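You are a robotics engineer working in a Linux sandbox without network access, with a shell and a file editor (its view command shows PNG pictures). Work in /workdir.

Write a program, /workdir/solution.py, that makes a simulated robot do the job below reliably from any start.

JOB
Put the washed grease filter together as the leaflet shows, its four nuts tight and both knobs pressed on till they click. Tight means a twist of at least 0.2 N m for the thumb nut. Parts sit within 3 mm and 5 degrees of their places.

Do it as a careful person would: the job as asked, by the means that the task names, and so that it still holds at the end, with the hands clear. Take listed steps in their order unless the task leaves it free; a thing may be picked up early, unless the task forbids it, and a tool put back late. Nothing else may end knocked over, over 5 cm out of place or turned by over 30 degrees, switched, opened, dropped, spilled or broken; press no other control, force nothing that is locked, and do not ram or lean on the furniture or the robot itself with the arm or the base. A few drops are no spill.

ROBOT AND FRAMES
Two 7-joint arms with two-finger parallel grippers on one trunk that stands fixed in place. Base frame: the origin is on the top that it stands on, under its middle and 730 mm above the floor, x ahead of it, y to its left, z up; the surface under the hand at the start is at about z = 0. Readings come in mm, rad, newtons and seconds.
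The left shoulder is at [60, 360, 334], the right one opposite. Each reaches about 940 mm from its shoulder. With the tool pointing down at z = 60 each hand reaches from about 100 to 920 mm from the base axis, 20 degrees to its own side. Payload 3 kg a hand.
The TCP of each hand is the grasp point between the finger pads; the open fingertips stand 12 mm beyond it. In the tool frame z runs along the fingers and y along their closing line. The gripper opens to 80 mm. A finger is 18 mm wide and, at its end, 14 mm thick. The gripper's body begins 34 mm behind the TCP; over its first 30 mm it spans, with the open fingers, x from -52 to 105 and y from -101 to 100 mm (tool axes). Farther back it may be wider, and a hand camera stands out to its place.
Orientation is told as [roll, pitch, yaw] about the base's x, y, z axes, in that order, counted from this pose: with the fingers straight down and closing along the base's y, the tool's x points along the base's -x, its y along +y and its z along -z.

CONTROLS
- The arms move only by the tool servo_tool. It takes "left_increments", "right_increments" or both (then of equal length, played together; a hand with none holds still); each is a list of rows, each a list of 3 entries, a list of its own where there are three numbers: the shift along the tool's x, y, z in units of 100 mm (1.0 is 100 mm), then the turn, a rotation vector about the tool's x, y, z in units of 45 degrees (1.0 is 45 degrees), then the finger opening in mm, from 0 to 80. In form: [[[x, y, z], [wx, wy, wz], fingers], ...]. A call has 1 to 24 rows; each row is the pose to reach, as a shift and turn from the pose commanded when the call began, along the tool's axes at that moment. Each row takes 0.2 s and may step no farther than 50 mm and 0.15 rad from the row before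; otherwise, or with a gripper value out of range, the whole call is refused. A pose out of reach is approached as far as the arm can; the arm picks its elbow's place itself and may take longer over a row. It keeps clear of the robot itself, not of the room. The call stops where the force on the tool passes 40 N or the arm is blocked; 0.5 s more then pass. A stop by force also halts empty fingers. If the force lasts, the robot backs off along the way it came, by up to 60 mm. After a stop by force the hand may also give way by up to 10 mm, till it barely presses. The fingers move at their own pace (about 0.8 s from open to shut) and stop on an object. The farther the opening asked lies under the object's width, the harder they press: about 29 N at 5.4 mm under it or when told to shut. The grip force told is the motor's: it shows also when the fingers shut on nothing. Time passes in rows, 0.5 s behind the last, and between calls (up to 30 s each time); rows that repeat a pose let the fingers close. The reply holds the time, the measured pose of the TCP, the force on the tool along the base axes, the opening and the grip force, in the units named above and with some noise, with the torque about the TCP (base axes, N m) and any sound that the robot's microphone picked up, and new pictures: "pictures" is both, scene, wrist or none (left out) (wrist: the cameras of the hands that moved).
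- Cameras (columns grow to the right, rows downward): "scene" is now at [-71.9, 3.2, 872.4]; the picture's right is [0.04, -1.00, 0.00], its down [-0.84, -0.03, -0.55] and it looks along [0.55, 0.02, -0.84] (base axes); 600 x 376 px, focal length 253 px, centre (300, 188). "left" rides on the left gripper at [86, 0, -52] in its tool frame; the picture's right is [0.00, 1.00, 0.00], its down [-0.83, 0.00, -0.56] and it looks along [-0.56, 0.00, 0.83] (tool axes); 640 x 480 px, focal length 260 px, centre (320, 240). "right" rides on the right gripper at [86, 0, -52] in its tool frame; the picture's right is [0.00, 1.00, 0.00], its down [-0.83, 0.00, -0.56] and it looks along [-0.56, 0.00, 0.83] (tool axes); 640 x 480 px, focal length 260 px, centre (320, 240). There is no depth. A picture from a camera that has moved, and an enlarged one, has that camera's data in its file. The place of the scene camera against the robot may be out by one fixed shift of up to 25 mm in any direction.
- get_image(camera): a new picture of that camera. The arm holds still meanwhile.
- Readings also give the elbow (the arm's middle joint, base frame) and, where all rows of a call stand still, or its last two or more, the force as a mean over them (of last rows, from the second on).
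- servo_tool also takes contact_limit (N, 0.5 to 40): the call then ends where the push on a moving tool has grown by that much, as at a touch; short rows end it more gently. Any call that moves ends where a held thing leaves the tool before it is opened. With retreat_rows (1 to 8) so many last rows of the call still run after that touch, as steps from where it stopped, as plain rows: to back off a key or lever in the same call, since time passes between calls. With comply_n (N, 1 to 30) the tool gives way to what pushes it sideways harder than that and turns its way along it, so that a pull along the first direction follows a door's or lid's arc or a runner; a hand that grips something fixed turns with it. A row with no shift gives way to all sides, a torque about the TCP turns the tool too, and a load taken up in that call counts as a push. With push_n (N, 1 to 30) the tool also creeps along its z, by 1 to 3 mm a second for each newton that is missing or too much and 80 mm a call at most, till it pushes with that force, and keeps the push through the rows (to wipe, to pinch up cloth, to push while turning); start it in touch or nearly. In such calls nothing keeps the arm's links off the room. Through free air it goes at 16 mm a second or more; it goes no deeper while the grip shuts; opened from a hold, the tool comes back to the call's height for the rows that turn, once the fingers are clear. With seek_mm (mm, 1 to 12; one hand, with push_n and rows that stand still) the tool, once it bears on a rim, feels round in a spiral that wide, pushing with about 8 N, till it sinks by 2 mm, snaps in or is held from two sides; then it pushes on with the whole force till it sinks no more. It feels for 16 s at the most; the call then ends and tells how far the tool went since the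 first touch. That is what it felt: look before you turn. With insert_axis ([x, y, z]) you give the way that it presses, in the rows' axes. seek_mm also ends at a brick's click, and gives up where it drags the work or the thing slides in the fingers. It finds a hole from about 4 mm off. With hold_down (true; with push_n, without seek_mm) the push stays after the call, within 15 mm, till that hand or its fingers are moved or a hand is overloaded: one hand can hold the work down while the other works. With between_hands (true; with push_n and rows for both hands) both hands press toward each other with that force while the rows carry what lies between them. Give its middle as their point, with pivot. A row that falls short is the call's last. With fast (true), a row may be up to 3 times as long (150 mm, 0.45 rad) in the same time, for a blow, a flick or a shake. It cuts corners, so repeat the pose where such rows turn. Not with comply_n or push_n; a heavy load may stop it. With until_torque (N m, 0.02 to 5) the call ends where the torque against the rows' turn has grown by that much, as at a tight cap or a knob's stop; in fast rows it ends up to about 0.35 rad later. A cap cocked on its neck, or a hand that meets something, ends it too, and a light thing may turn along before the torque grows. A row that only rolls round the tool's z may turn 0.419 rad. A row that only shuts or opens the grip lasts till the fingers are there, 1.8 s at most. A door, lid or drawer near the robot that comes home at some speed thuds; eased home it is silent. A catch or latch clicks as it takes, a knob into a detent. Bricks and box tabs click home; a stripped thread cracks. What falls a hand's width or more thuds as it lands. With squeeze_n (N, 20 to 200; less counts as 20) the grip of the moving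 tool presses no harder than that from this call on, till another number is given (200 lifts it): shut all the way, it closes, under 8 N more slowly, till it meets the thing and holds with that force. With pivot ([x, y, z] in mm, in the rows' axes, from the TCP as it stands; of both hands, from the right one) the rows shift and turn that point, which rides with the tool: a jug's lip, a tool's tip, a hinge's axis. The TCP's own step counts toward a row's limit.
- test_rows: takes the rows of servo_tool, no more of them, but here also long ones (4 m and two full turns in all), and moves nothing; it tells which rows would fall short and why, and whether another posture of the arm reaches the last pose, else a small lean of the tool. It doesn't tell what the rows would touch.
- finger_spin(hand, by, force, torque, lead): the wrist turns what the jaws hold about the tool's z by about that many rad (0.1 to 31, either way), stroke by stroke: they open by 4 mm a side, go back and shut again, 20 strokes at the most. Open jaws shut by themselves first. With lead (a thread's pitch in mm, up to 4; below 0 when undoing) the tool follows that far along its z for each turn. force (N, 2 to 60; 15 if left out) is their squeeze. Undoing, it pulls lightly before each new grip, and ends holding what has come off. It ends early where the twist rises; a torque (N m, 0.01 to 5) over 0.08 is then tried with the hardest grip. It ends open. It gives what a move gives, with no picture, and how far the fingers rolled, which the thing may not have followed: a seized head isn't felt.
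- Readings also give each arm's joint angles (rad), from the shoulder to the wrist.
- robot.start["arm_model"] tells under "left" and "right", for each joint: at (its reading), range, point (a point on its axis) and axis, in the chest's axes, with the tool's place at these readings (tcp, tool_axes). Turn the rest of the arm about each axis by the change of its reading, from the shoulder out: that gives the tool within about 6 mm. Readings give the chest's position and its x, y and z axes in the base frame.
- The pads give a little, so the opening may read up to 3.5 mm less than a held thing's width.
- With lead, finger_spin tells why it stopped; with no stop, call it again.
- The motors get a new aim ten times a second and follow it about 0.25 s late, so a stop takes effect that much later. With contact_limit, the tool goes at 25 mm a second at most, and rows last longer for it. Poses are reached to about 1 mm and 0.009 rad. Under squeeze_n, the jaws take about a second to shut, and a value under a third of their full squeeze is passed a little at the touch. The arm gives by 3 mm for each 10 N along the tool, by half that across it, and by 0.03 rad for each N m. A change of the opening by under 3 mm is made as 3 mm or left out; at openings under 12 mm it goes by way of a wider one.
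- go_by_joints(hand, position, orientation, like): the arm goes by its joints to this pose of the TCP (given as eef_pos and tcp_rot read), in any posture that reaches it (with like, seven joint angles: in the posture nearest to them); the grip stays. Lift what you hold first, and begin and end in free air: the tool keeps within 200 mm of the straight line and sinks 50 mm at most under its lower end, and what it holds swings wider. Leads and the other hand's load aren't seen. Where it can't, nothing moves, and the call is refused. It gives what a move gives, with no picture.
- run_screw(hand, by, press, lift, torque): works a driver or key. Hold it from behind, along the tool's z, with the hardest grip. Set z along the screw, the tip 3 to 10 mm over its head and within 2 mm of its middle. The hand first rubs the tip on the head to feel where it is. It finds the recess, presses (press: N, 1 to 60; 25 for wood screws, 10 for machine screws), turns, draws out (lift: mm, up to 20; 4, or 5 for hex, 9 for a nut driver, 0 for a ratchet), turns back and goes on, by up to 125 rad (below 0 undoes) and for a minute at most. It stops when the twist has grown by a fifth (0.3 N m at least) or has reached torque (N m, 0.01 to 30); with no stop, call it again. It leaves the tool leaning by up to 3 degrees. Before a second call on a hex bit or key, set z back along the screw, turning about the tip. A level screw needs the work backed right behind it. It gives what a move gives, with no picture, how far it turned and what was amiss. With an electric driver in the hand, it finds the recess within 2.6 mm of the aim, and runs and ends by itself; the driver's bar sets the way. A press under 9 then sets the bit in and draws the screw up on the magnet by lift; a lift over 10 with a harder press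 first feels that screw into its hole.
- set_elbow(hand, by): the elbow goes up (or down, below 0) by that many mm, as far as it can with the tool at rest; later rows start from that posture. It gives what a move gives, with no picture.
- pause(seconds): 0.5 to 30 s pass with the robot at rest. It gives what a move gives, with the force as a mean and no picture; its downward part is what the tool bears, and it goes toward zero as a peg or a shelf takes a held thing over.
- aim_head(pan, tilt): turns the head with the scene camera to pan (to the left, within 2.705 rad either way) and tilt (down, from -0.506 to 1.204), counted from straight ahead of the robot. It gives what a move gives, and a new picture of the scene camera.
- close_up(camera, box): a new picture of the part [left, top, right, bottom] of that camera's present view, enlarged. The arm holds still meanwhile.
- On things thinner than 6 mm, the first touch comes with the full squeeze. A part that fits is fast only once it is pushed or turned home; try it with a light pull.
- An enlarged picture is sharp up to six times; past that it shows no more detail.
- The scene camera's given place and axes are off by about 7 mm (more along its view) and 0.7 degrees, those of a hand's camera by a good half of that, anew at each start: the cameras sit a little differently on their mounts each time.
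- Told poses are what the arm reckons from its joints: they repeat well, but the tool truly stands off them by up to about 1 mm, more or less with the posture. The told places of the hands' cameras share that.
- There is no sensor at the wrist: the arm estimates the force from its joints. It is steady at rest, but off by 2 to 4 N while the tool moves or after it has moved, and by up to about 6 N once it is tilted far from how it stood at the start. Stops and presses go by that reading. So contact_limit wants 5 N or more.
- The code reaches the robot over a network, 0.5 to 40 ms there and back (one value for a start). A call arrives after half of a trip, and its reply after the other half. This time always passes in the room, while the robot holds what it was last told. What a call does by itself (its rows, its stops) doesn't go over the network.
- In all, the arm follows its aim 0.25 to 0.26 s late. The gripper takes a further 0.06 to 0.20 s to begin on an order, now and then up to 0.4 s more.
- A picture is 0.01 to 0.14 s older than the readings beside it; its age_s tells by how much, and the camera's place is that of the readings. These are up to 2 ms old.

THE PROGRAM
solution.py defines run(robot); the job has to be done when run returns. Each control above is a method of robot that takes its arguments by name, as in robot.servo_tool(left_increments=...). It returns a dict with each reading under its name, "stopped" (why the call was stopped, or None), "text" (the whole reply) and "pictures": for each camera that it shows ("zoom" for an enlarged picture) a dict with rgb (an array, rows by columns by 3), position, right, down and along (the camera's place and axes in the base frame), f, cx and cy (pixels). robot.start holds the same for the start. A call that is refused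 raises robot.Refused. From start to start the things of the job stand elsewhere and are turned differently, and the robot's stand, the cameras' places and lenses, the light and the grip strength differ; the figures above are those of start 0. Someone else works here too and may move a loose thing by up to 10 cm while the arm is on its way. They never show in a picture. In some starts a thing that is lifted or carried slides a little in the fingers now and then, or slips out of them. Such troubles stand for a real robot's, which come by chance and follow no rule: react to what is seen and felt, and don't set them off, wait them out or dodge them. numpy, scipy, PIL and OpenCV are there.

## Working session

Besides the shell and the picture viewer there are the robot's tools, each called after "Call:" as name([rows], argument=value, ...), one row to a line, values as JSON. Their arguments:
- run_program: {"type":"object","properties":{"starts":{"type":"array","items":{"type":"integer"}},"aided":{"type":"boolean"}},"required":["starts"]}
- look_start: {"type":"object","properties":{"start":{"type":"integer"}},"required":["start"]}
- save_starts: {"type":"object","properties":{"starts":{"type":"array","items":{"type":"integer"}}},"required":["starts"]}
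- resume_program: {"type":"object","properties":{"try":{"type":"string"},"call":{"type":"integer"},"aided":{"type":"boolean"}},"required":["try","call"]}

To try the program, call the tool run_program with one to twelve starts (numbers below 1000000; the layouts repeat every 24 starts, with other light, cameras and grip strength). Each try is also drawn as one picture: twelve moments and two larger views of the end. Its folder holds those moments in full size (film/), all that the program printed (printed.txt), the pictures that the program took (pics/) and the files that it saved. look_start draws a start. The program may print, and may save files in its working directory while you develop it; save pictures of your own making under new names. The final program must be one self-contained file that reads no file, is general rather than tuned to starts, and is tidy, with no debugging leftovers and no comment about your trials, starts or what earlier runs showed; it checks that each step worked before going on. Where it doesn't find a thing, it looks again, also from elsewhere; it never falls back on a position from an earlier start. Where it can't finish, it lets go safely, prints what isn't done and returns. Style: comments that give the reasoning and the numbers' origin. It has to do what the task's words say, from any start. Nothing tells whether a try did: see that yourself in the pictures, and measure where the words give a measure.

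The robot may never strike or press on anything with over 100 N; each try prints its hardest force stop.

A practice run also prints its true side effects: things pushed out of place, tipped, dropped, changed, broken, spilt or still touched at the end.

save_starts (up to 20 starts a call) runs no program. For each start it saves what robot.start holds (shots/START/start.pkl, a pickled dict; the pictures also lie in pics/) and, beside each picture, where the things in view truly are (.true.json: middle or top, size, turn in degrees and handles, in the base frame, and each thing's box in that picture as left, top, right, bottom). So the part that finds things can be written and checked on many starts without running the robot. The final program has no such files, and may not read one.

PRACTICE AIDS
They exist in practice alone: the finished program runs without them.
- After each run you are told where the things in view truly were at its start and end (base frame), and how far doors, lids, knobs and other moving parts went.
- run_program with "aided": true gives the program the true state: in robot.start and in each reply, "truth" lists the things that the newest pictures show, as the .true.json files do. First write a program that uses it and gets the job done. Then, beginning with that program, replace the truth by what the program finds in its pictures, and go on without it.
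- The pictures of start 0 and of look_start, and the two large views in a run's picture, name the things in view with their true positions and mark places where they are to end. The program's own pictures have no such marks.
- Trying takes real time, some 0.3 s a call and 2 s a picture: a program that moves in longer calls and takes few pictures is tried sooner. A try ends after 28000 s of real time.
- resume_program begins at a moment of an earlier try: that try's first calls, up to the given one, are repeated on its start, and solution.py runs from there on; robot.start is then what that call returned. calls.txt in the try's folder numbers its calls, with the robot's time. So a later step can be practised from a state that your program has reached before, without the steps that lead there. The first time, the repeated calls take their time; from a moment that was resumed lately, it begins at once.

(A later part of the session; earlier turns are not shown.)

```bash
cd /workdir; wc -l src/*.py dev/debug.py solution.py; ls runs | tail -30; cat dev/build.sh
```

```text
    84 src/10_head.py
   260 src/20_shapes.py
   156 src/30_vision.py
   443 src/40_find.py
   237 src/50_arm.py
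   267 src/60_plan.py
   631 src/70_job.py
    24 dev/debug.py
  2102 solution.py
  4204 total
020_start8
021_start1
022_start1
023_start1
024_start1
025_start0
025_start1
025_start2
025_start4
025_start5
025_start8
026_start8
027_start8
028_start1
029_start10
029_start11
029_start3
029_start6
029_start7
029_start9
030_start24
030_start25
030_start26
030_start28
030_start29
030_start32
031_start25
032_start28
033_start24
034_start29
cd /workdir; cat src/*.py dev/debug.py $@ > solution.py; cp solution.py dev/sol.py
```

```bash
cd /workdir; cat src/10_head.py src/20_shapes.py src/30_vision.py
```

```text
"""Put the grease filter together as its leaflet shows.

The leaflet's order: five short baffles, open side up, between the teeth of the lower ledges;
four long baffles, open side down, over the teeth of the upper ledges; two clamp bars over the
studs; four thumb nuts, collar down; two knobs on the bars' pins.

Every part is found by fitting its edges to pictures of the hand cameras. The fits leave about
1 mm of play, so a held part and the frame are measured together, by the same camera, just
before the part goes in: what is wrong with that camera's place then drops out.

Units are mm, rad and N. A pose is a 4 x 4 matrix, in the base frame unless said otherwise.
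"""
import functools
import heapq
import itertools

import cv2
import numpy as np
from scipy.optimize import linprog
from scipy.spatial.transform import Rotation

X, Y, Z = np.eye(3)


# ---------------------------------------------------------------------------------- poses

def pose(axes=np.eye(3), place=(0, 0, 0)):
    matrix = np.eye(4)
    matrix[:3, :3] = axes
    matrix[:3, 3] = place
    return matrix


def shift(x=0.0, y=0.0, z=0.0):
    return pose(place=(x, y, z))


def turn(vector):
    return pose(Rotation.from_rotvec(vector).as_matrix())


def turn_of(matrix):
    return Rotation.from_matrix(matrix[:3, :3]).as_rotvec()


def inverse(matrix):
    return pose(matrix[:3, :3].T, -matrix[:3, 3] @ matrix[:3, :3])


def apply(matrix, points):
    return np.asarray(points, float) @ matrix[:3, :3].T + matrix[:3, 3]


def length(vector):
    return float(np.linalg.norm(vector))


def unit(vector):
    return vector / np.maximum(np.linalg.norm(vector, axis=-1, keepdims=True), 1e-9)


def angle_between(a, b):
    return float(np.arccos(np.clip(unit(a) @ unit(b), -1, 1)))


def swing(a, b):
    """The smallest turn that takes direction a to direction b."""
    axis = np.cross(a, b)
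    return turn((unit(axis) if length(axis) > 1e-9 else X) * angle_between(a, b))


def heading(vector):
    return float(np.arctan2(vector[1], vector[0]))


def wrap(angle):
    return (angle + np.pi) % (2 * np.pi) - np.pi


def turned_about(matrix, point, change):
    """The pose after a turn, given in the base's axes, about a point."""
    return shift(*point) @ change @ shift(*-np.asarray(point)) @ matrix


# --------------------------------------------------------------------------------- shapes

class Shape:
    """A thing in its own axes: boxes and upright cylinders that fill it, and its sharp edges."""

    def __init__(self, name, step, middle=(0, 0, 0)):
        self.name, self.step, self.middle = name, step, np.array(middle, float)
        self.boxes, self.cylinders, self.barrels = np.zeros((0, 2, 3)), [], []
        self.points, self.tangents = np.zeros((0, 3)), np.zeros((0, 3))

    def add_box(self, corner, opposite):
        self.boxes = np.r_[self.boxes, [np.sort([corner, opposite], axis=0)]]

    def add_cylinder(self, x, y, radius, low, high, outlined=True):
        self.cylinders.append((x, y, radius, low, high))
        if outlined:
            self.barrels.append(self.cylinders[-1])

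    def line(self, start, end, step=None):
        start, end = np.array(start, float), np.array(end, float)
        count = max(1, round(length(end - start) / (step or self.step)))
        along = (np.arange(count)[:, None] + 0.5) / count
        return start + along * (end - start), np.tile(unit(end - start), (count, 1))

    def add_edge(self, points, tangents):
        self.points, self.tangents = np.r_[self.points, points], np.r_[self.tangents, tangents]

    def add_line(self, start, end, step=None):
        self.add_edge(*self.line(start, end, step))

    def add_ring(self, x, y, radius, z):
        angles = np.linspace(0, 2 * np.pi, max(12, round(5 * radius)), endpoint=False)
        cos, sin = np.cos(angles), np.sin(angles)
        self.add_edge(np.c_[x + radius * cos, y + radius * sin, z + 0 * cos],
                      np.c_[-sin, cos, 0 * cos])

    def add_prism(self, section, half_length):
        """The edges of a section in (y, z) that is drawn out along x. The ends are sampled
        more closely, since they alone tell where the prism is along its length."""
        for first, second in zip(section, section[1:] + section[:1]):
            self.add_line((-half_length, *first), (half_length, *first))
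            for x in (-half_length, half_length):
                self.add_line((x, *first), (x, *second), 2.0)

    def edges_seen_from(self, eye):
        """Points and tangents of the edges and of the cylinders' outlines that an eye sees."""
        parts = [(self.points, self.tangents)]
        for x, y, radius, low, high in self.barrels:
            away = eye[:2] - (x, y)
            spread = np.arccos(min(1.0, radius / max(length(away), 1e-6)))
            for angle in heading(away) + np.array([-spread, spread]):
                foot = (x + radius * np.cos(angle), y + radius * np.sin(angle))
                parts.append(self.line((*foot, low), (*foot, high), 1.5))
        points, tangents = (np.vstack(column) for column in zip(*parts))
        seen = ~self.hides(points, eye)
        return points[seen], tangents[seen]

    def hides(self, points, eye, margin=-0.25):
        """Which sight lines pass through the body. It is shrunk a little by default, so that
        it doesn't hide the edges on its own face."""
        rays = eye - points
        rays[np.abs(rays) < 1e-6] = 1e-6
        first = (self.boxes[:, None, 0] - margin - points) / rays
        second = (self.boxes[:, None, 1] + margin - points) / rays
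        enter = np.maximum(np.minimum(first, second).max(axis=2), 0)
        hidden = (enter < np.minimum(np.maximum(first, second).min(axis=2), 1)).any(axis=0)
        square = (rays[:, :2] ** 2).sum(axis=1)
        for x, y, radius, low, high in self.cylinders:
            off = points[:, :2] - (x, y)
            nearest = -(off * rays[:, :2]).sum(axis=1) / square
            chord = nearest ** 2 - ((off ** 2).sum(axis=1) - (radius + margin) ** 2) / square
            chord = np.sqrt(np.maximum(chord, 0))
            caps = (np.array([[low - margin], [high + margin]]) - points[:, 2]) / rays[:, 2]
            enter = np.maximum(np.maximum(nearest - chord, caps.min(axis=0)), 0)
            hidden |= enter < np.minimum(nearest + chord, caps.max(axis=0))
        return hidden

    def distance(self, points):
        """How far the nearest of these points is from the body; below 0 inside it."""
        beyond = [np.maximum(self.boxes[:, None, 0] - points,
                             points - self.boxes[:, None, 1]).reshape(-1, 3)]
        for x, y, radius, low, high in self.cylinders:
            beyond.append(np.c_[np.hypot(*(points[:, :2] - (x, y)).T) - radius,
                                np.maximum(low - points[:, 2], points[:, 2] - high)])
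        return min(float((np.linalg.norm(np.maximum(out, 0), axis=1)
                          + np.minimum(out.max(axis=1), 0)).min(initial=1e3)) for out in beyond)


def separation(shape, place, other, other_place):
    """The distance between two bodies, as their edge points tell it; below 0 if they overlap."""
    relative = inverse(place) @ other_place
    return min(shape.distance(apply(relative, other.points)),
               other.distance(apply(inverse(relative), shape.points)))


# All sizes below are those of the parts themselves, measured in close-ups. A part's own z
# points up as it sits in the finished filter, and starts at its underside.
MAT_TOP = 8.0                     # the mat lies on the robot's own table, which is z = 0
PITCH = 56.0                      # from one baffle to the next
LOWER_LEDGE, UPPER_LEDGE, RIM = 8.0, 16.0, 32.0
STUD_X, STUD_Y, STUD_TOP = 142.0, 74.0, 58.0
BAFFLE_WIDTH, BAFFLE_HEIGHT, SHEET = 36.0, 16.0, 2.0
BAR_WIDTH, BAR_THICKNESS, PIN_TOP = 24.0, 9.0, 19.0
BAR_TOP = RIM + BAR_THICKNESS


def make_frame():
    """Its edges are bevelled, and so show up to 0.8 mm inside the true corners."""
    frame = Shape("frame", 7.0, (0, 0, RIM))
    for side in (-1, 1):
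        frame.add_box((131.2 * side, -95, 0), (151.5 * side, 95, RIM))
        frame.add_line((131.2 * side, -86, RIM), (131.2 * side, 86, RIM), 4.0)
        frame.add_line((151.5 * side, -95, RIM), (151.5 * side, 95, RIM), 4.0)
        frame.add_line((-131, 95 * side, 31.3), (131, 95 * side, 31.3))
        for inner, top in ((52.5, 7.2), (71.4, 15.2), (86.2, 31.3)):
            frame.add_box((-132, inner * side, 0), (132, 95 * side, top))
            frame.add_line((-131, inner * side, top), (131, inner * side, top))
        for x in PITCH * np.array([-1.5, -0.5, 0.5, 1.5]):
            for half, inner, outer, top in ((7.0, 54, 70.5, 16.5), (12.5, 72, 85.5, 24.7)):
                frame.add_box((x - half, inner * side, 0), (x + half, outer * side, top))
                for flank in (x - half, x + half):
                    frame.add_line((flank, inner * side, top), (flank, outer * side, top), 4.0)
        for x in (-STUD_X, STUD_X):
            frame.add_cylinder(x, STUD_Y * side, 2.9, RIM, STUD_TOP - 1)
            frame.add_ring(x, STUD_Y * side, 2.0, STUD_TOP)
    return frame


def make_baffle(name, size, open_up):
    baffle = Shape(name, 5.0, (0, 0, BAFFLE_HEIGHT / 2))
    baffle.size = np.array([size, BAFFLE_WIDTH, BAFFLE_HEIGHT])
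    outer, inner = BAFFLE_WIDTH / 2, BAFFLE_WIDTH / 2 - SHEET
    back, floor, lip = ((0, SHEET, BAFFLE_HEIGHT) if open_up
                        else (BAFFLE_HEIGHT, BAFFLE_HEIGHT - SHEET, 0))
    baffle.add_prism([(-outer, back), (outer, back), (outer, lip), (inner, lip), (inner, floor),
                      (-inner, floor), (-inner, lip), (-outer, lip)], size / 2)
    baffle.add_box((-size / 2, -outer, back), (size / 2, outer, floor))
    for side in (-1, 1):
        baffle.add_box((-size / 2, inner * side, back), (size / 2, outer * side, lip))
    return baffle


def make_bar(marks_only=False):
    """With marks_only, just those edges that tell where the bar is along its length."""
    bar = Shape("clamp bar", 6.0, (0, 0, BAR_THICKNESS / 2))
    bar.size = np.array([304, BAR_WIDTH, BAR_THICKNESS])
    half = BAR_WIDTH / 2
    bar.add_prism([(-half, 0), (half, 0), (half, BAR_THICKNESS), (-half, BAR_THICKNESS)], 152)
    bar.add_box((-152, -half, 0), (152, half, BAR_THICKNESS))
    bar.add_cylinder(0, 0, 3.8, BAR_THICKNESS, PIN_TOP - 1.2)
    for radius, z in ((3.8, BAR_THICKNESS), (4.2, PIN_TOP - 1.5), (3, PIN_TOP)):
        bar.add_ring(0, 0, radius, z)
    for x in (-STUD_X, STUD_X):
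        bar.add_ring(x, 0, 4, BAR_THICKNESS)
    if marks_only:
        across = np.abs(bar.tangents[:, 0]) < 0.9
        bar.points, bar.tangents, bar.barrels = bar.points[across], bar.tangents[across], []
    return bar


def make_nut():
    nut = Shape("thumb nut", 1.5, (0, 0, 10.5))
    nut.size, nut.lean = np.array([25.0, 25.0, 16.0]), 0.8    # at rest on rim and collar
    nut.add_cylinder(0, 0, 7.5, 0, 5.6)
    nut.add_cylinder(0, 0, 12.4, 5, 16)
    for radius, z in ((3.5, 0), (7.4, 0.2), (7.5, 5), (12.3, 5.2), (12.3, 15.8), (3.5, 16)):
        nut.add_ring(0, 0, radius, z)
    return nut


def make_knob():
    knob = Shape("knob", 1.5, (0, 0, 16.5))
    knob.size, knob.lean = np.array([27.0, 27.0, 24.0]), 1.15
    knob.add_cylinder(0, 0, 8, 0, 11)
    knob.add_cylinder(0, 0, 13.5, 12.5, 20.6)
    knob.add_cylinder(0, 0, 10.6, 10.5, 24, outlined=False)
    for radius, z in ((4.3, 0), (8, 0), (13.5, 12.5), (13.5, 20.6), (10.6, 24)):
        knob.add_ring(0, 0, radius, z)
    return knob


def make_leaflet():
    """An A3 sheet: y along its foot, z up its face, and its stand behind it at x < 0."""
    leaflet = Shape("leaflet", 8.0, (0, 0, 0))
    leaflet.add_box((-60, -210, 0), (0, 210, 297))
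    for y in (-210, 210):
        leaflet.add_line((0, y, 0), (0, y, 297))
    for z in (0, 297):
        leaflet.add_line((0, -210, z), (0, 210, z))
    for y in (-101, 0, 101):                    # the printed lines between its panels
        leaflet.add_line((0, y, 8), (0, y, 265))
    return leaflet


def make_mat():
    mat = Shape("mat", 10.0, (0, 0, MAT_TOP))
    mat.add_box((-175, -460, 0), (175, 460, MAT_TOP))
    for side in (-1, 1):
        mat.add_line((175 * side, -460, MAT_TOP), (175 * side, 460, MAT_TOP))
        mat.add_line((-175, 460 * side, MAT_TOP), (175, 460 * side, MAT_TOP), 5.0)
    return mat


def make_block(name, corner, opposite):
    block = Shape(name, 1.0)
    block.add_box(corner, opposite)
    return block


MAT, TABLE = make_mat(), make_block("table", (-2e3, -2e3, -500), (2e3, 2e3, 0))
FRAME_BLOCK = make_block("room of the frame", (-152, -95, 0), (152, 95, RIM))
FRAME, BAR, NUT, KNOB, LEAFLET = make_frame(), make_bar(), make_nut(), make_knob(), make_leaflet()
SHORT = make_baffle("short baffle", 140.0, open_up=True)
LONG = make_baffle("long baffle", 170.0, open_up=False)
BAR_MARKS = make_bar(marks_only=True)
ROUND = (NUT, KNOB)
LEAFLET_LEAN = shift(z=4) @ turn(-np.radians(30) * Y)


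HAND_CAMERA = pose(np.array([[0, 1, 0], [-0.8269, 0, -0.5623], [-0.5623, 0, 0.8269]]).T,
                   (86.36, 0, -52.06))          # as the readings tell it, in the tool's axes


@functools.lru_cache(maxsize=64)
def make_hand(opening, with_camera=True):
    """The gripper in the tool's axes, as the other hand's camera shows it from the side."""
    hand = Shape("hand", 12.0)
    for side in (-1, 1):
        for half, inner, outer, tip, root in ((9, 0, 14.3, 12, -5), (10, 0, 19.5, -5, -13),
                                              (10.5, 2, 25.5, -13, -34)):
            hand.add_box((-half, side * (opening / 2 + inner), root),
                         (half, side * (opening / 2 + outer), tip))
    hand.add_box((-22, -101, -46), (22, 101, -34))
    hand.add_box((-32, -104, -105), (32, 104, -46))
    hand.add_box((-52, -45, -105), (-32, 45, -42))         # the box opposite the camera
    hand.add_box((-55, -55, -290), (55, 55, -105))         # the wrist
    if with_camera:
        hand.add_box((74, -22, -78), (97, 22, -46))
        hand.add_box((30, -22, -88), (106, 22, -58))
    hand.points = np.array([(x, y, z) for box in hand.boxes
                            for x in box[:, 0] for y in box[:, 1] for z in box[:, 2]])
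    return hand


def make_finger_edges(opening):
    """The straight edges that a hand's camera sees of its own fingers, in the tool's axes,
    measured from how they move as the fingers open."""
    fingers = Shape("fingers", 1.0, HAND_CAMERA[:3, 3])
    for start, end in (((8.24, 9.53, 10.11), (8.60, 9.44, -2.08)),
                       ((9.05, 14.13, 8.83), (9.15, 14.21, -2.65)),
                       ((9.22, 15.14, -6.02), (10.29, 22.64, -18.97)),
                       ((8.65, 7.86, -6.17), (9.86, 15.43, -19.40)),
                       ((10.36, 25.20, -22.60), (10.41, 25.24, -29.10)),
                       ((10.16, 11.58, -24.00), (10.09, 11.52, -29.71)),
                       ((8.68, 7.31, -6.01), (8.48, 0.69, -5.86)),
                       ((-9.51, 6.31, -5.80), (-9.50, 0.61, -5.65)),
                       ((7.06, 10.34, 10.81), (6.09, 3.33, 11.41))):
        for side in (-1, 1):
            fingers.add_line(*((np.array([start, end]) + opening / 2 * Y) * (1, side, 1)))
    return fingers
# ------------------------------------------------------------------- pictures and edge fits

class View:
    """A picture with its camera's pose, and the things that may be in the way in it."""

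    def __init__(self, picture, mount=np.eye(4), screens=()):
        axes = np.array([picture["right"], picture["down"], picture["along"]], float).T
        self.told = pose(Rotation.from_matrix(axes).as_matrix(), picture["position"])
        self.picture, self.mount, self.screens = picture, mount, list(screens)
        self.focal = picture["f"]
        self.centre = np.array([picture["cx"], picture["cy"]]) - 0.5     # to pixel middles
        self.rgb = np.asarray(picture["rgb"], np.float32)
        self.levels = {}

    @property
    def camera(self):
        return self.told @ self.mount

    @property
    def eye(self):
        return self.camera[:3, 3]

    def project(self, points):
        local = apply(inverse(self.camera), points)
        depth = np.maximum(local[..., 2], 1e-3)
        return local[..., :2] / depth[..., None] * self.focal + self.centre, depth

    def frames(self, points):
        pixels, _ = self.project(points)
        return ((pixels > 3) & (pixels < np.array(self.rgb.shape[1::-1]) - 4)).all(axis=-1)

    def sees(self, points, others=()):
        seen = self.frames(points)
        for shape, place in self.screens + list(others):
            back = inverse(place)
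            seen[seen] = ~shape.hides(apply(back, points[seen]), apply(back, self.eye), 0.5)
        return seen

    def slide(self, point, height):
        """Where the sight line through a point is at another height."""
        return self.eye + (point - self.eye) * (height - self.eye[2]) / (point[2] - self.eye[2])

    def ground(self, pixel, heights):
        """Where a pixel's sight line is at some heights."""
        point = apply(self.camera, (*(pixel - self.centre), self.focal))
        return self.slide(point, np.reshape(heights, (-1, 1)))

    def smoothed(self, blur):
        """The picture blurred by so many pixels, and the step that its grain alone makes.
        The square root lets edges in the dark count like those in the light."""
        if blur not in self.levels:
            image = cv2.GaussianBlur(np.sqrt(self.rgb + 6), (0, 0), blur)
            steps = image[::4, 2 * blur:] - image[::4, :-2 * blur]
            self.levels[blur] = image, float(np.median(np.linalg.norm(steps, axis=2)))
        return self.levels[blur]


def sample(image, pixels):
    pixels = pixels.astype(np.float32)
    return cv2.remap(image, pixels[..., 0], pixels[..., 1], cv2.INTER_LINEAR,
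                     borderMode=cv2.BORDER_REPLICATE)


def match_edges(shape, place, view, reach, others=()):
    """Search the picture across each visible edge point of a shape, about reach mm each way.
    Gives the points, the directions of search, how far off the picture's edge lies in them,
    and how clear it is (0 to 1)."""
    eye = view.eye
    points, tangents = shape.edges_seen_from(apply(inverse(place), eye))
    points, tangents = apply(place, points), tangents @ place[:3, :3].T
    normals = np.cross(unit(points - eye), tangents)
    keep = view.sees(points, others) & (np.linalg.norm(normals, axis=1) > 0.2)   # not end-on
    points, normals = points[keep], unit(normals[keep])
    if not len(points):
        return points, normals, np.zeros(0), np.zeros(0)
    pixels, depth = view.project(points)
    across = normals @ view.camera[:3, :2]
    mm_per_pixel = depth * np.linalg.norm(across, axis=1) / view.focal
    across = unit(across)
    width = np.maximum(reach / mm_per_pixel, 1.0)
    blur = int(2 ** np.clip(np.round(np.log2(np.median(width) / 3)), 0, 3))
    image, grain = view.smoothed(blur)
    count = int(min(np.ceil(3 * np.median(width) / blur), 24)) + 3
    offsets = np.arange(-count, count + 1) * blur / 2
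    track = pixels[:, None] + across[:, None] * offsets[:, None]
    aside = across[:, None, ::-1] * (-blur, blur)
    left, right = sample(image, track - aside), sample(image, track + aside)
    middle = (left + right) / 2
    step = ((middle[:, 4:] - middle[:, :-4]) ** 2).sum(axis=2)
    skew = ((left - right)[:, 2:-2] ** 2).sum(axis=2)
    clear = np.maximum(step - skew, 0) / (step + skew + (3 * grain + 0.05) ** 2)
    step = np.sqrt(step)
    before, peak, after = step[:, :-2], step[:, 1:-1], step[:, 2:]
    found = offsets[3:-3] + blur / 4 * (before - after) / np.minimum(before - 2 * peak + after,
                                                                     -1e-6)
    clear = np.where((peak >= before) & (peak > after), clear[:, 1:-1], 0)
    merit = clear * peak ** 0.3 * np.exp(-(found / width[:, None]) ** 2)
    best = np.arange(len(points)), merit.argmax(axis=1)
    off = np.where(clear[best] > 0, found[best], 0)
    return points, normals, off * mm_per_pixel, clear[best] * np.exp(-(off / width) ** 2)


class Fit:
    """A shape's pose, adjusted till its edges lie on those in some views.

    slack is how far the first guess may be off: along and about the axes (x, y, z) of `axes`.
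    support is the share of the visible edge points that the pictures bear out; score also
    counts how many there are, which makes different attitudes of one part comparable."""

    def __init__(self, shape, guess, views, reaches, slack=(10, 10, 10, 0.3, 0.3, 0.3),
                 others=(), axes=np.eye(3)):
        self.shape, self.place = shape, guess
        sight = np.vstack([np.linspace(self.middle, view.eye, 30) for view in views])
        spread = np.linalg.norm(shape.points - shape.middle, axis=1).max() + 15
        others = [(other, place) for other, place in others
                  if other.distance(apply(inverse(place), sight)) < spread]
        into = np.kron(np.eye(2), axes)
        prior = into @ np.diag(1 / np.square(slack)) @ into.T
        for reach in reaches:
            middle = self.middle
            points, normals, off, weight = self.matches(views, reach, others)
            rows = np.c_[normals, np.cross(points - middle, normals)]
            moved = np.r_[middle - apply(guess, shape.middle),
                          turn_of(self.place @ inverse(guess))]
            step, trust = np.zeros(6), weight
            for _ in range(4):
                # Neighbouring points share their errors, so each counts as only `reach` exact.
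                weighted = rows.T * trust / reach ** 2
                step = np.linalg.solve(weighted @ rows + prior, weighted @ off - prior @ moved)
                trust = weight / (1 + (2.5 * (off - rows @ step) / reach) ** 2)
            self.place = shift(*step[:3]) @ turned_about(self.place, middle, turn(step[3:]))
        self.points, _, _, self.borne = self.matches(views, reaches[-1], others)
        self.support = float(self.borne.mean()) if len(self.borne) > 20 else 0.0
        self.score = float((self.borne - 0.3).sum())

    @property
    def middle(self):
        return apply(self.place, self.shape.middle)

    def matches(self, views, reach, others):
        found = [match_edges(self.shape, self.place, view, reach, others) for view in views]
        return [np.concatenate(column) for column in zip(*found)]


def best_fit(shape, guesses, views, coarse, fine, keep=3, **options):
    """Fit every guess roughly, and the best few finely."""
    def ranked(places, reaches):
        return sorted((Fit(shape, place, views, reaches, **options) for place in places),
                      key=lambda fit: -fit.score)

    best = ranked([fit.place for fit in ranked(guesses, coarse)[:keep]], fine)[0]
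    if shape is SHORT:             # the two edges of a wall are easily taken for each other
        best = ranked([best.place @ shift(y=y) for y in (0, -SHEET, SHEET)], fine[-2:])[0]
    return best
```

```bash
cd /workdir; cat src/40_find.py
```

```text
# ------------------------------------------------------------- finding things from overhead

class Plan:
    """A view redrawn as seen from straight above, true to scale at one height."""
    CELL = 1.25                    # mm; about what an overhead picture resolves

    def __init__(self, view, height):
        self.view, self.height = view, height
        # As far as the arms reach ahead, and as wide as the picture is sharp.
        self.origin = np.array([130.0, view.eye[1] - 550])
        self.size = (round(720 / self.CELL), round(1100 / self.CELL))
        cells = np.stack(np.meshgrid(*map(np.arange, self.size), indexing="ij"), axis=-1)
        points = self.point(cells)
        self.rgb = sample(cv2.GaussianBlur(view.rgb, (0, 0), 0.7), view.project(points)[0])
        self.inside = view.frames(points)

    def point(self, cell):
        ground = self.origin + np.asarray(cell) * self.CELL
        return np.concatenate([ground, np.full_like(ground[..., :1], self.height)], axis=-1)

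    def edge_field(self):
        return edge_field(self.rgb, self.inside)


def edge_field(rgb, inside):
    """Two layers from which cos(2a) * first + sin(2a) * second is near 1 on any clear edge
    that faces direction a, whatever its contrast, and near -1 on one across it. The direction
    counts from the picture's first axis, and only the part of it that is inside counts."""
    image = cv2.GaussianBlur(np.sqrt(rgb + 6), (0, 0), 0.6)
    dx, dy = np.gradient(image, axis=(0, 1))
    xx, yy, xy = (cv2.GaussianBlur((a * b).sum(axis=2), (0, 0), 0.7)
                  for a, b in ((dx, dx), (dy, dy), (dx, dy)))
    floor = 12 * np.median((xx + yy)[inside]) + 0.004
    return np.dstack([xx - yy, 2 * xy]) * (inside / (xx + yy + floor))[..., None]


def peaks(image, span, least):
    """Rows and columns of the local maxima over a least value."""
    highest = cv2.dilate(image, np.ones((span, span), np.uint8))
    return np.argwhere((image >= highest) & (image > least))


def find_oblongs(view, size, top, end_heights):
    """Poses of the rectangles of this size (length, width) whose long edges lie at height top
    and whose ends lie at one of end_heights, the clearest first."""
    plan = Plan(view, top)
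    fields = {height: Plan(view, height).edge_field().astype(np.float32)
              for height in {top, *end_heights}}
    long, wide = (round(side / plan.CELL / 2) for side in size)
    canvas = int(np.hypot(*plan.size))
    found = []
    for yaw in np.arange(0, np.pi, 2.4 * plan.CELL / size[0] * 2):     # ends move by 2 cells
        cos, sin = np.cos(yaw), np.sin(yaw)
        # Canvas (column, row) to plan (column, row); the canvas's rows count along the length.
        warp = np.array([[cos, sin, 0], [-sin, cos, 0]])
        warp[:, 2] = np.array(plan.size[::-1]) / 2 - warp[:, :2] @ (canvas / 2, canvas / 2)
        facing = {height: cv2.warpAffine(field @ np.float32([np.cos(2 * yaw), np.sin(2 * yaw)]),
                                         warp, (canvas, canvas),
                                         flags=cv2.INTER_LINEAR | cv2.WARP_INVERSE_MAP)
                  for height, field in fields.items()}
        sides = cv2.dilate(cv2.blur(-facing[top], (1, 2 * long)), np.ones((1, 3), np.uint8))
        sides = np.minimum(np.roll(sides, wide, axis=1), np.roll(sides, -wide, axis=1))
        score = np.zeros_like(sides)
        for height in end_heights:
            ends = cv2.dilate(cv2.blur(facing[height], (2 * wide, 1)), np.ones((3, 1), np.uint8))
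            ends = np.minimum(np.roll(ends, long, axis=0), np.roll(ends, -long, axis=0))
            score = np.maximum(score, np.maximum(sides, 0) * (np.maximum(ends, 0) + 0.15))
        score = np.sqrt(score / 1.15)
        rows, columns = peaks(score, 9, 0.18).T
        cells = np.c_[columns, rows, np.ones(len(rows))] @ warp[::-1].T
        found.append(np.c_[score[rows, columns], plan.point(cells), np.full(len(rows), yaw)])
    found, spots = np.vstack(found), []
    while len(found) and len(spots) < 200:
        best = found[found[:, 0].argmax()]
        spots.append(shift(*best[1:4]) @ turn(best[4] * Z))
        found = found[(np.linalg.norm(found[:, 1:4] - best[1:4], axis=1) > 10)
                      | (np.abs(wrap(2 * (found[:, 4] - best[4]))) > 0.4)]
    return spots


def find_blobs(view, shape, height):
    """Places and contrasts of spots the size of a nut or knob, the clearest first. Brass is
    yellower than the blue mat and the grey table. The black knobs return less blue than
    either, and are less green than a shadow on the mat."""
    plan = Plan(view, height)
    red, green, blue = np.moveaxis(np.log(plan.rgb + 12), 2, 0)
    yellow = (red + green) / 2 - blue
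    layer = yellow if shape is NUT else -blue - np.abs(green - red) - 2 * np.maximum(yellow, 0)
    layer = cv2.GaussianBlur(layer, (0, 0), 4 / plan.CELL)
    radius = 21 / plan.CELL
    around = np.array([np.roll(layer, (round(radius * np.cos(a)), round(radius * np.sin(a))),
                               axis=(0, 1)) for a in np.arange(12) * np.pi / 6])
    # The median lets a part stand out that has the dark floor, or a shadow, on one side.
    contrast = (layer - np.median(around, axis=0)) * plan.inside
    contrast = cv2.GaussianBlur(contrast, (0, 0), 3 / plan.CELL)
    cells = sorted(peaks(contrast, 15, 0.5 if shape is NUT else 0.3), key=lambda cell: -contrast[tuple(cell)])
    return [(plan.point(cell), contrast[tuple(cell)]) for cell in cells]


def ground_at(mat, points, margin=0.0):
    """The height of mat or table under some points, with the mat taken wider by a margin."""
    local = apply(inverse(mat), points)[..., :2]
    return MAT_TOP * (np.abs(local) < MAT.boxes[0, 1, :2] + margin).all(axis=-1)


def at_rest(shape, spot, mat, margin):
    """A baffle's or bar's pose when it is laid down at a level spot. Across the mat's edge it
    tilts: it rests on the plane over the ground that lets its middle come lowest."""
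    grid = shape.size * [(x, y, 0) for x in np.linspace(-0.5, 0.5, 35)
                         for y in np.linspace(-0.5, 0.5, 9)]
    ground = ground_at(mat, apply(spot, grid), margin)
    z, *slopes = linprog([1, 0, 0], -np.c_[np.ones(len(grid)), grid[:, :2]], -ground,
                         bounds=(None, None)).x
    return shift(*spot[:2, 3], z) @ pose(spot[:3, :3]) @ swing(Z, Z - (*slopes, 0))


def attitudes(shape):
    """How a nut or knob can rest: upright, on its head, on its rim, or on rim and foot."""
    return [np.eye(4), turn(np.pi * X)] + [
        turn(yaw * Z) @ turn(tilt * X) @ turn(-yaw * Z) for tilt in (np.pi / 2, shape.lean)
        for yaw in np.arange(8) * np.pi / 4]


def ways_to_lie(shape, place, mat):
    """The poses in which a part can rest on the ground at about this place. Near the mat's
    edge, which is known only to some mm, it may or may not lie on the mat."""
    middle, ways = apply(place, shape.middle), []
    for margin in (-8, 0, 8):
        if shape in ROUND:
            lying = [shift(*middle) @ way @ shift(*-shape.middle) for way in attitudes(shape)]
            lying = [shift(z=ground_at(mat, middle, margin) - apply(way, shape.points)[:, 2].min())
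                     @ way for way in lying]
        else:
            lying = [at_rest(shape, shift(*middle) @ turn(heading(place[:3, 0]) * Z), mat, margin)]
        ways += [way for way in lying if not any(np.allclose(way, w, atol=0.01) for w in ways)]
    return ways


def resting(shape, place):
    """Options for the fit of a part at rest: it may be off along the ground, but hardly in
    height or tilt."""
    tilts = (0.05, 0.05, 0.4) if shape in ROUND else (0.03, 0.005, 0.1)
    return dict(slack=(6, 6, 0.7, *tilts), axes=turn(heading(place[:3, 0]) * Z)[:3, :3])


def along_bar(place, views, others=()):
    """A bar's pose, moved along its length to where pin, holes and ends show best. In a fit
    of the whole bar its long edges would drown them out."""
    return best_fit(BAR_MARKS, [place @ shift(x) for x in np.arange(-12, 12.1, 1.5)], views,
                    (1, 0.7), (0.7, 0.5), slack=(3, 0.3, 0.1, 1e-3, 1e-3, 1e-3), others=others,
                    axes=place[:3, :3]).place


def find_frame(view, bench):
    """The frame's fit, or None. It looks alike either way round, so the way is taken that is
    nearer to how it stood before."""
    fits, before = [], Y if bench.frame is None else bench.frame[:3, 0]
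    for spot in find_oblongs(view, (304, 190), MAT_TOP + RIM, [MAT_TOP + RIM])[:6]:
        guess = spot @ shift(z=-RIM) @ turn(np.pi * Z * (spot[:3, 0] @ before < 0))
        fits.append(Fit(FRAME, guess, [view], (5, 4, 3, 2, 1.5, 1, 1),
                        (10, 10, 4, 0.02, 0.02, 0.1), bench.seated(guess)))
    return max((fit for fit in fits if fit.support > 0.4), key=lambda fit: fit.score, default=None)


def find_mat(views, frame):
    """The mat's fit, or None. The frame stands on it, and as a rule 61 mm before its middle."""
    usual = shift(*frame[:2, 3]) @ turn(wrap(2 * heading(frame[:3, 0]) - np.pi) / 2 * Z) @ shift(61)
    for spread in ([0], range(-100, 101, 20)):
        fit = best_fit(MAT, [usual @ shift(x, y) for x in spread for y in spread], views, (12, 6),
                       (4, 3, 2), slack=(20, 20, 1, 0.003, 0.003, 0.1), others=[(FRAME, frame)])
        if fit.support > 0.4:
            return fit
    return None


def find_leaflet(views, mat):
    """The leaflet's fit, or None. It stands between the robot and the mat and faces away from
    the robot; its foot is sought as a line, then its place along that line."""
    plan = Plan(views[0], LEAFLET_LEAN[2, 3])
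    field = plan.edge_field()
    along = np.linspace(-1, 1, 60)[:, None]
    feet = np.stack(np.meshgrid(np.arange(140, mat[0, 3] - 185, 1.5), views[0].eye[1] + np.arange(-240, 241, 60),
                                indexing="ij"), axis=-1).reshape(-1, 1, 2)
    lines = []
    for yaw in np.arange(-0.5, 0.5, 0.01):
        cells = (feet + 200 * along * (-np.sin(yaw), np.cos(yaw)) - plan.origin) / plan.CELL
        score = (sample(field, cells[..., ::-1]) @ (np.cos(2 * yaw), np.sin(2 * yaw))).mean(axis=1)
        lines += [(score[i], shift(*feet[i, 0]) @ turn(yaw * Z)) for i in np.argsort(-score)[:4]]
    kept = []
    for _, line in sorted(lines, key=lambda entry: -entry[0]):
        if len(kept) < 6 and all(np.abs(apply(inverse(other) @ line, [200 * Y, -200 * Y])[:, 0]).max()
                                 > 6 for other in kept):
            kept.append(line)
    guesses = [line @ shift(y=y) @ LEAFLET_LEAN for line in kept for y in range(-150, 151, 10)]
    fit = best_fit(LEAFLET, guesses, views, (6, 3), (4, 3, 2, 1.5), keep=6,
                   slack=(10, 10, 2, 0.01, 0.01, 0.05))
    return fit if fit.support > 0.2 else None


def greenness(view, points):
    """How much more green than red the picture shows at some points. This tells the mat from
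    steel and table even in shadow, where all of them turn blue."""
    red, green, _ = np.log(sample(view.rgb, view.project(points)[0][None])[0] + 12).T
    return green - red


def mat_level(view, mat):
    """The greenness half way between that of the mat and that of the table before it."""
    strip = np.linspace((0, -450, 0), (0, 450, 0), 90)
    levels = []
    for x, z in ((-165, MAT_TOP), (-190, 0)):
        points = apply(mat, strip + (x, 0, z))
        seen = view.sees(points)
        if not seen.any():
            return np.inf
        levels.append(np.median(greenness(view, points)[seen]))
    return np.mean(levels)


def on_table(mat, point):
    """The table ends just beyond the mat, and 250 mm to each side of it."""
    x, y, _ = apply(inverse(mat), point)
    return x < 200 and abs(y) < 700


class Part:
    """A loose part as it is believed to lie. merit tells how sure that is, from 0 to 1."""

    def __init__(self, shape, place, merit, fallen=False):
        self.shape, self.place, self.merit = shape, place, merit
        self.fallen = fallen       # measured from several sides, since it may lie on anything
        self.misses = 0            # how often taking it has been tried in vain

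    @property
    def middle(self):
        return apply(self.place, self.shape.middle)


def find_steel(view, shape, mat, screens):
    """Fits of what may be baffles or bars of one kind, on the mat or across its edge."""
    height = shape.size[2]
    top = MAT_TOP + height
    face = np.array([(x, y, 0) for x in np.linspace(-0.45, 0.45, 24) for y in (-0.3, 0, 0.3)])
    level, fits = mat_level(view, mat), []
    for spot in find_oblongs(view, shape.size[:2], top, [top, MAT_TOP + SHEET]):
        points = apply(spot, face * shape.size)
        steel = view.sees(points, screens) & (greenness(view, points) < level)
        if (len(fits) == 16 or not on_table(mat, spot[:3, 3])
                or steel.reshape(6, -1).mean(axis=1).min() < 0.55):      # in every sixth of it
            continue
        guesses = []
        for guess in ways_to_lie(shape, spot, mat):
            middle = apply(guess, height * Z)
            guess = shift(*view.slide(spot[:3, 3], middle[2]) - middle) @ guess
            # Those long edges that were found may be the lower ones.
            guesses += [guess @ shift(y=y) for y in (0, -5, 5)]
        fits.append(best_fit(shape, guesses, [view], (3, 2), (1.5, 1, 1), keep=2, others=screens,
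                             **resting(shape, spot)))
    for fit in fits:
        fit.merit = steel_merit(fit)
    return [fit for fit in fits if fit.merit > 0.3]


def steel_merit(fit):
    """Only the ends tell a short baffle from a long one, or a bar from the mat's edge."""
    along = apply(inverse(fit.place), fit.points)[:, 0]
    ends = [fit.borne[side * along > fit.shape.size[0] / 2 - 0.5] for side in (-1, 1)]
    return np.sqrt(fit.support * min(end.sum() / max(len(end) + 1, 15) for end in ends))


def with_shadow(ways):
    """More guesses for a nut or knob, since its shadow draws its spot off by up to 12 mm."""
    return ways + [shift(x, y) @ way for way in ways if abs(way[2, 2]) > 0.9
                   for x in (-8, 0, 8) for y in (-8, 0, 8) if x or y]


def find_round(view, shape, mat, screens):
    """Fits of what may be nuts or knobs. From afar their edges tell little, so the colour's
    contrast counts toward their merit."""
    fits = []
    for point, contrast in find_blobs(view, shape, MAT_TOP + shape.size[2] * 0.7):
        if (len(fits) == 10 or not on_table(mat, point)
                or not view.sees(point + np.array([20 * Y, -20 * Y]), screens).any()
                or not view.sees(point[None], screens)[0]
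                or any(other.distance(apply(inverse(place), [point])) < 7
                       for other, place in screens)):
            continue
        spot = shift(*view.slide(point, ground_at(mat, point) + 12) - shape.middle)
        fit = best_fit(shape, with_shadow(ways_to_lie(shape, spot, mat)), [view], (4, 2.5),
                       (2, 1.5, 1), others=screens, **resting(shape, spot))
        fit.merit = min(contrast, 1.0) * fit.support
        fits.append(fit)
    return [fit for fit in fits if fit.merit > 0.15]


def overlap(first, second):
    """Whether two fits claim the same piece of ground."""
    def covers(fit, other):
        spine = np.linspace(-0.4, 0.4, 25)[:, None] * other.shape.size * X + other.shape.middle
        local = apply(inverse(fit.place) @ other.place, spine) - fit.shape.middle
        return (np.abs(local) < np.maximum(fit.shape.size / 2, (0, 0, 14)) + 2).all(axis=1).any()
    return covers(first, second) or covers(second, first)


def find_parts(view, mat, screens):
    """Fits of all loose parts in a view. Where two overlap, the better one stands."""
    parts = []
    for finder, shapes in ((find_steel, (SHORT, LONG, BAR)), (find_round, (NUT,)),
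                           (find_round, (KNOB,))):
        known = screens + [(part.shape, part.place) for part in parts if part.merit > 0.45]
        fits = [fit for shape in shapes for fit in finder(view, shape, mat, known)]
        for fit in sorted(fits, key=lambda fit: -fit.merit):
            if not any(overlap(fit, part) for part in parts):
                parts.append(Part(fit.shape, fit.place, fit.merit))
    return parts


SCATTER = 200.0                    # mm: twice as far as someone may move a part


def strange_strokes(view, things):
    """The ends, in pixels, of straight edges that no known thing accounts for."""
    image, grain = view.smoothed(1)
    level = 30 + 150 * grain
    edges = cv2.Canny(np.uint8(np.clip(15 * image, 0, 255)), level / 2, level, L2gradient=True)
    for shape, place in things:
        points, tangents = shape.edges_seen_from(apply(inverse(place), view.eye))
        strokes = apply(place, points[:, None] + tangents[:, None] * [[-4], [4]])
        strokes = view.project(strokes[view.sees(strokes.mean(axis=1))])[0]
        cv2.polylines(edges, strokes.round().astype(np.int32), False, 0, 4)
    strokes = cv2.HoughLinesP(cv2.dilate(edges, np.ones((2, 2))), 1, np.pi / 720, 50,
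                              minLineLength=60, maxLineGap=8)
    return [] if strokes is None else strokes.reshape(-1, 2, 2) - 0.5


def strange_lines(views, things):
    """The ends of such edges in space, at the heights where the other views show them best.
    Long and clear ones come first."""
    fields = {view: edge_field(view.rgb, np.ones(view.rgb.shape[:2], bool)) for view in views}
    heights, parts, lines = np.arange(4, 90, 2.0), np.linspace(0, 1, 20)[:, None], []
    for view in views:
        for stroke in strange_strokes(view, things):
            starts, ends = (view.ground(pixel, heights) for pixel in stroke)
            tracks = (starts[:, None, None] * (1 - parts) + ends[:, None] * parts).reshape(-1, 20, 3)
            clear = 1.0
            for other in views:
                pixels = other.project(tracks)[0]
                across, down = (pixels[:, -1] - pixels[:, 0]).T
                facing = 2 * np.arctan2(-down, across)
                field = (sample(fields[other], pixels) * other.frames(tracks)[..., None]).mean(axis=1)
                clear *= np.maximum(field[:, 0] * np.cos(facing) + field[:, 1] * np.sin(facing), 0)
            start, end = tracks[clear.argmax(), [0, -1]]
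            lines.append((clear.max() ** (1 / len(views)) * length(end - start), start, end))
    return [line[1:] for line in sorted(lines, key=lambda line: -line[0])]


def fallen_steel(views, shape, near, things):
    """For each strange edge of about the right length: the poses that have it as an upper edge.
    An edge that lies on a known thing all along is no part's upper edge."""
    size, taken = shape.size, []
    for start, end in strange_lines(views, things):
        middle, axis, spare = (start + end) / 2, unit(end - start), size[0] - length(end - start)
        if (length(middle[:2] - near[:2]) > SCATTER or spare < -15 or abs(axis[2]) > 0.6
                or all(min(other.distance(apply(inverse(place), [point])) for other, place in things) < 4
                       for point in (start, middle, end))
                or any(max(length(np.cross(point - at, along)) for point in (start, end)) < 3
                       and length(middle - at) < 15 for at, along in taken)):
            continue
        taken.append((middle, axis))
        line = shift(*middle) @ turn(heading(axis) * Z) @ turn(-np.arcsin(axis[2]) * Y)
        guesses = [line @ turn(roll * X) @ shift(x, y, -z) for roll in np.arange(20) * np.pi / 10
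                   for x in ([0] if spare < 8 else [-spare / 2, spare / 2])
                   for y in (-size[1] / 2, size[1] / 2) for z in (0, size[2])]
        yield [guess for guess in guesses
               if size[2] / 2 - 3 < apply(guess, shape.middle)[2] < middle[2]]


def fallen_round(views, shape, near, things):
    """For each spot of the right colour and outline: the poses along its sight line."""
    ways, spots = [way @ shift(*-shape.middle) for way in attitudes(shape)], []
    for view in views:
        for point, _ in find_blobs(view, shape, MAT_TOP + RIM):
            if length(point[:2] - near[:2]) < SCATTER:
                spots.append((view, best_fit(shape, with_shadow([shift(*point) @ way for way in ways]),
                                             [view], (4, 2.5), (2, 1.5))))
    for view, fit in sorted(spots, key=lambda spot: -spot[1].support):
        guesses = [shift(*view.slide(fit.middle, height)) @ way
                   for height in range(12, 75, 7) for way in ways]
        if not any(is_known(shape, guess, things) for guess in guesses):
            yield guesses


def is_known(shape, place, things):
    return any(other is shape and length(apply(at, shape.middle) - apply(place, shape.middle)) < 9
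               and (shape in ROUND or abs(at[:3, 0] @ place[:3, 0]) > 0.99) for other, at in things)


def find_fallen(views, shape, last, things):
    """The fit of a part that lies at or round its last pose, on whatever it fell on; or None.
    Its height and tilt are unknown, so it takes views from several sides."""
    finder = fallen_round if shape in ROUND else fallen_steel
    starts = itertools.islice(filter(None, finder(views, shape, last[:3, 3], things)), 14)
    fits = []
    for guesses in [[shift(x, y) @ last for x in (0, -4, 4) for y in (0, -4, 4)], *starts]:
        fit = best_fit(shape, guesses, views, (4, 2.5), (2, 1.5, 1, 0.7), keep=4, others=things)
        if shape not in ROUND:     # the edge that was seen may have been cut off at both ends
            fit = best_fit(shape, [fit.place @ shift(x) for x in range(-39, 40, 3)], views, (2,),
                           (1.5, 1, 0.7), keep=4, others=things)
        fits.append(fit)
    known = [(view, match_edges(*thing, view, 1.2, [other for other in things if other is not thing]))
             for view in views for thing in things]

    def gain(fit):
        """The frame has many edges that could be a part's. But a part would hide those behind
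        it, so what the pictures show of them counts against it."""
        back = inverse(fit.place)
        return fit.score - sum(
            (borne[shape.hides(apply(back, points), apply(back, view.eye), 1.0)] - 0.3).sum()
            for view, (points, _, _, borne) in known)

    def believable(fit):
        """It has to be new, rest on something, and not be sunk into the frame."""
        gaps = [separation(shape, fit.place, *thing) for thing in things]
        return (min(fit.score, gain(fit)) > 40 and not is_known(shape, fit.place, things)
                and (fit.support > 0.35 if shape in ROUND else steel_merit(fit) > 0.45)
                and min(*gaps, apply(fit.place, shape.points)[:, 2].min()) < 6
                and all(gap > -4 for gap, (other, _) in zip(gaps, things) if other is FRAME))

    log("fallen", [(round(f.support, 2), round(f.score), round(gain(f)), believable(f), "(%.0f %.0f %.0f)" % tuple(f.middle), "roll %.0f" % np.degrees(np.arctan2(f.place[2, 1], f.place[2, 2]))) for f in sorted(fits, key=lambda f: -gain(f))[:4]])
    return max(filter(believable, fits), key=gain, default=None)


def find_mount(view, opening):
    """The hand camera's true pose in its told one, from where its fingers show; or None.
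    It is off by some 2.3 mm across its view, 3.6 mm along it and 0.25 degrees."""
    tool = view.told @ inverse(HAND_CAMERA)
    guesses = [shift(*view.told[:3, :3] @ (right, down, along)) @ tool for right in range(-6, 7, 3)
               for down in range(-6, 7, 4) for along in (-6, 0, 6)]
    fit = best_fit(make_finger_edges(opening), guesses, [view], (3, 2, 1.5), (1, 0.7, 0.5, 0.3),
                   slack=(4, 4, 4, 0.01, 0.01, 0.01))
    return inverse(view.told) @ tool @ inverse(fit.place) @ view.told if fit.support > 0.6 else None
```

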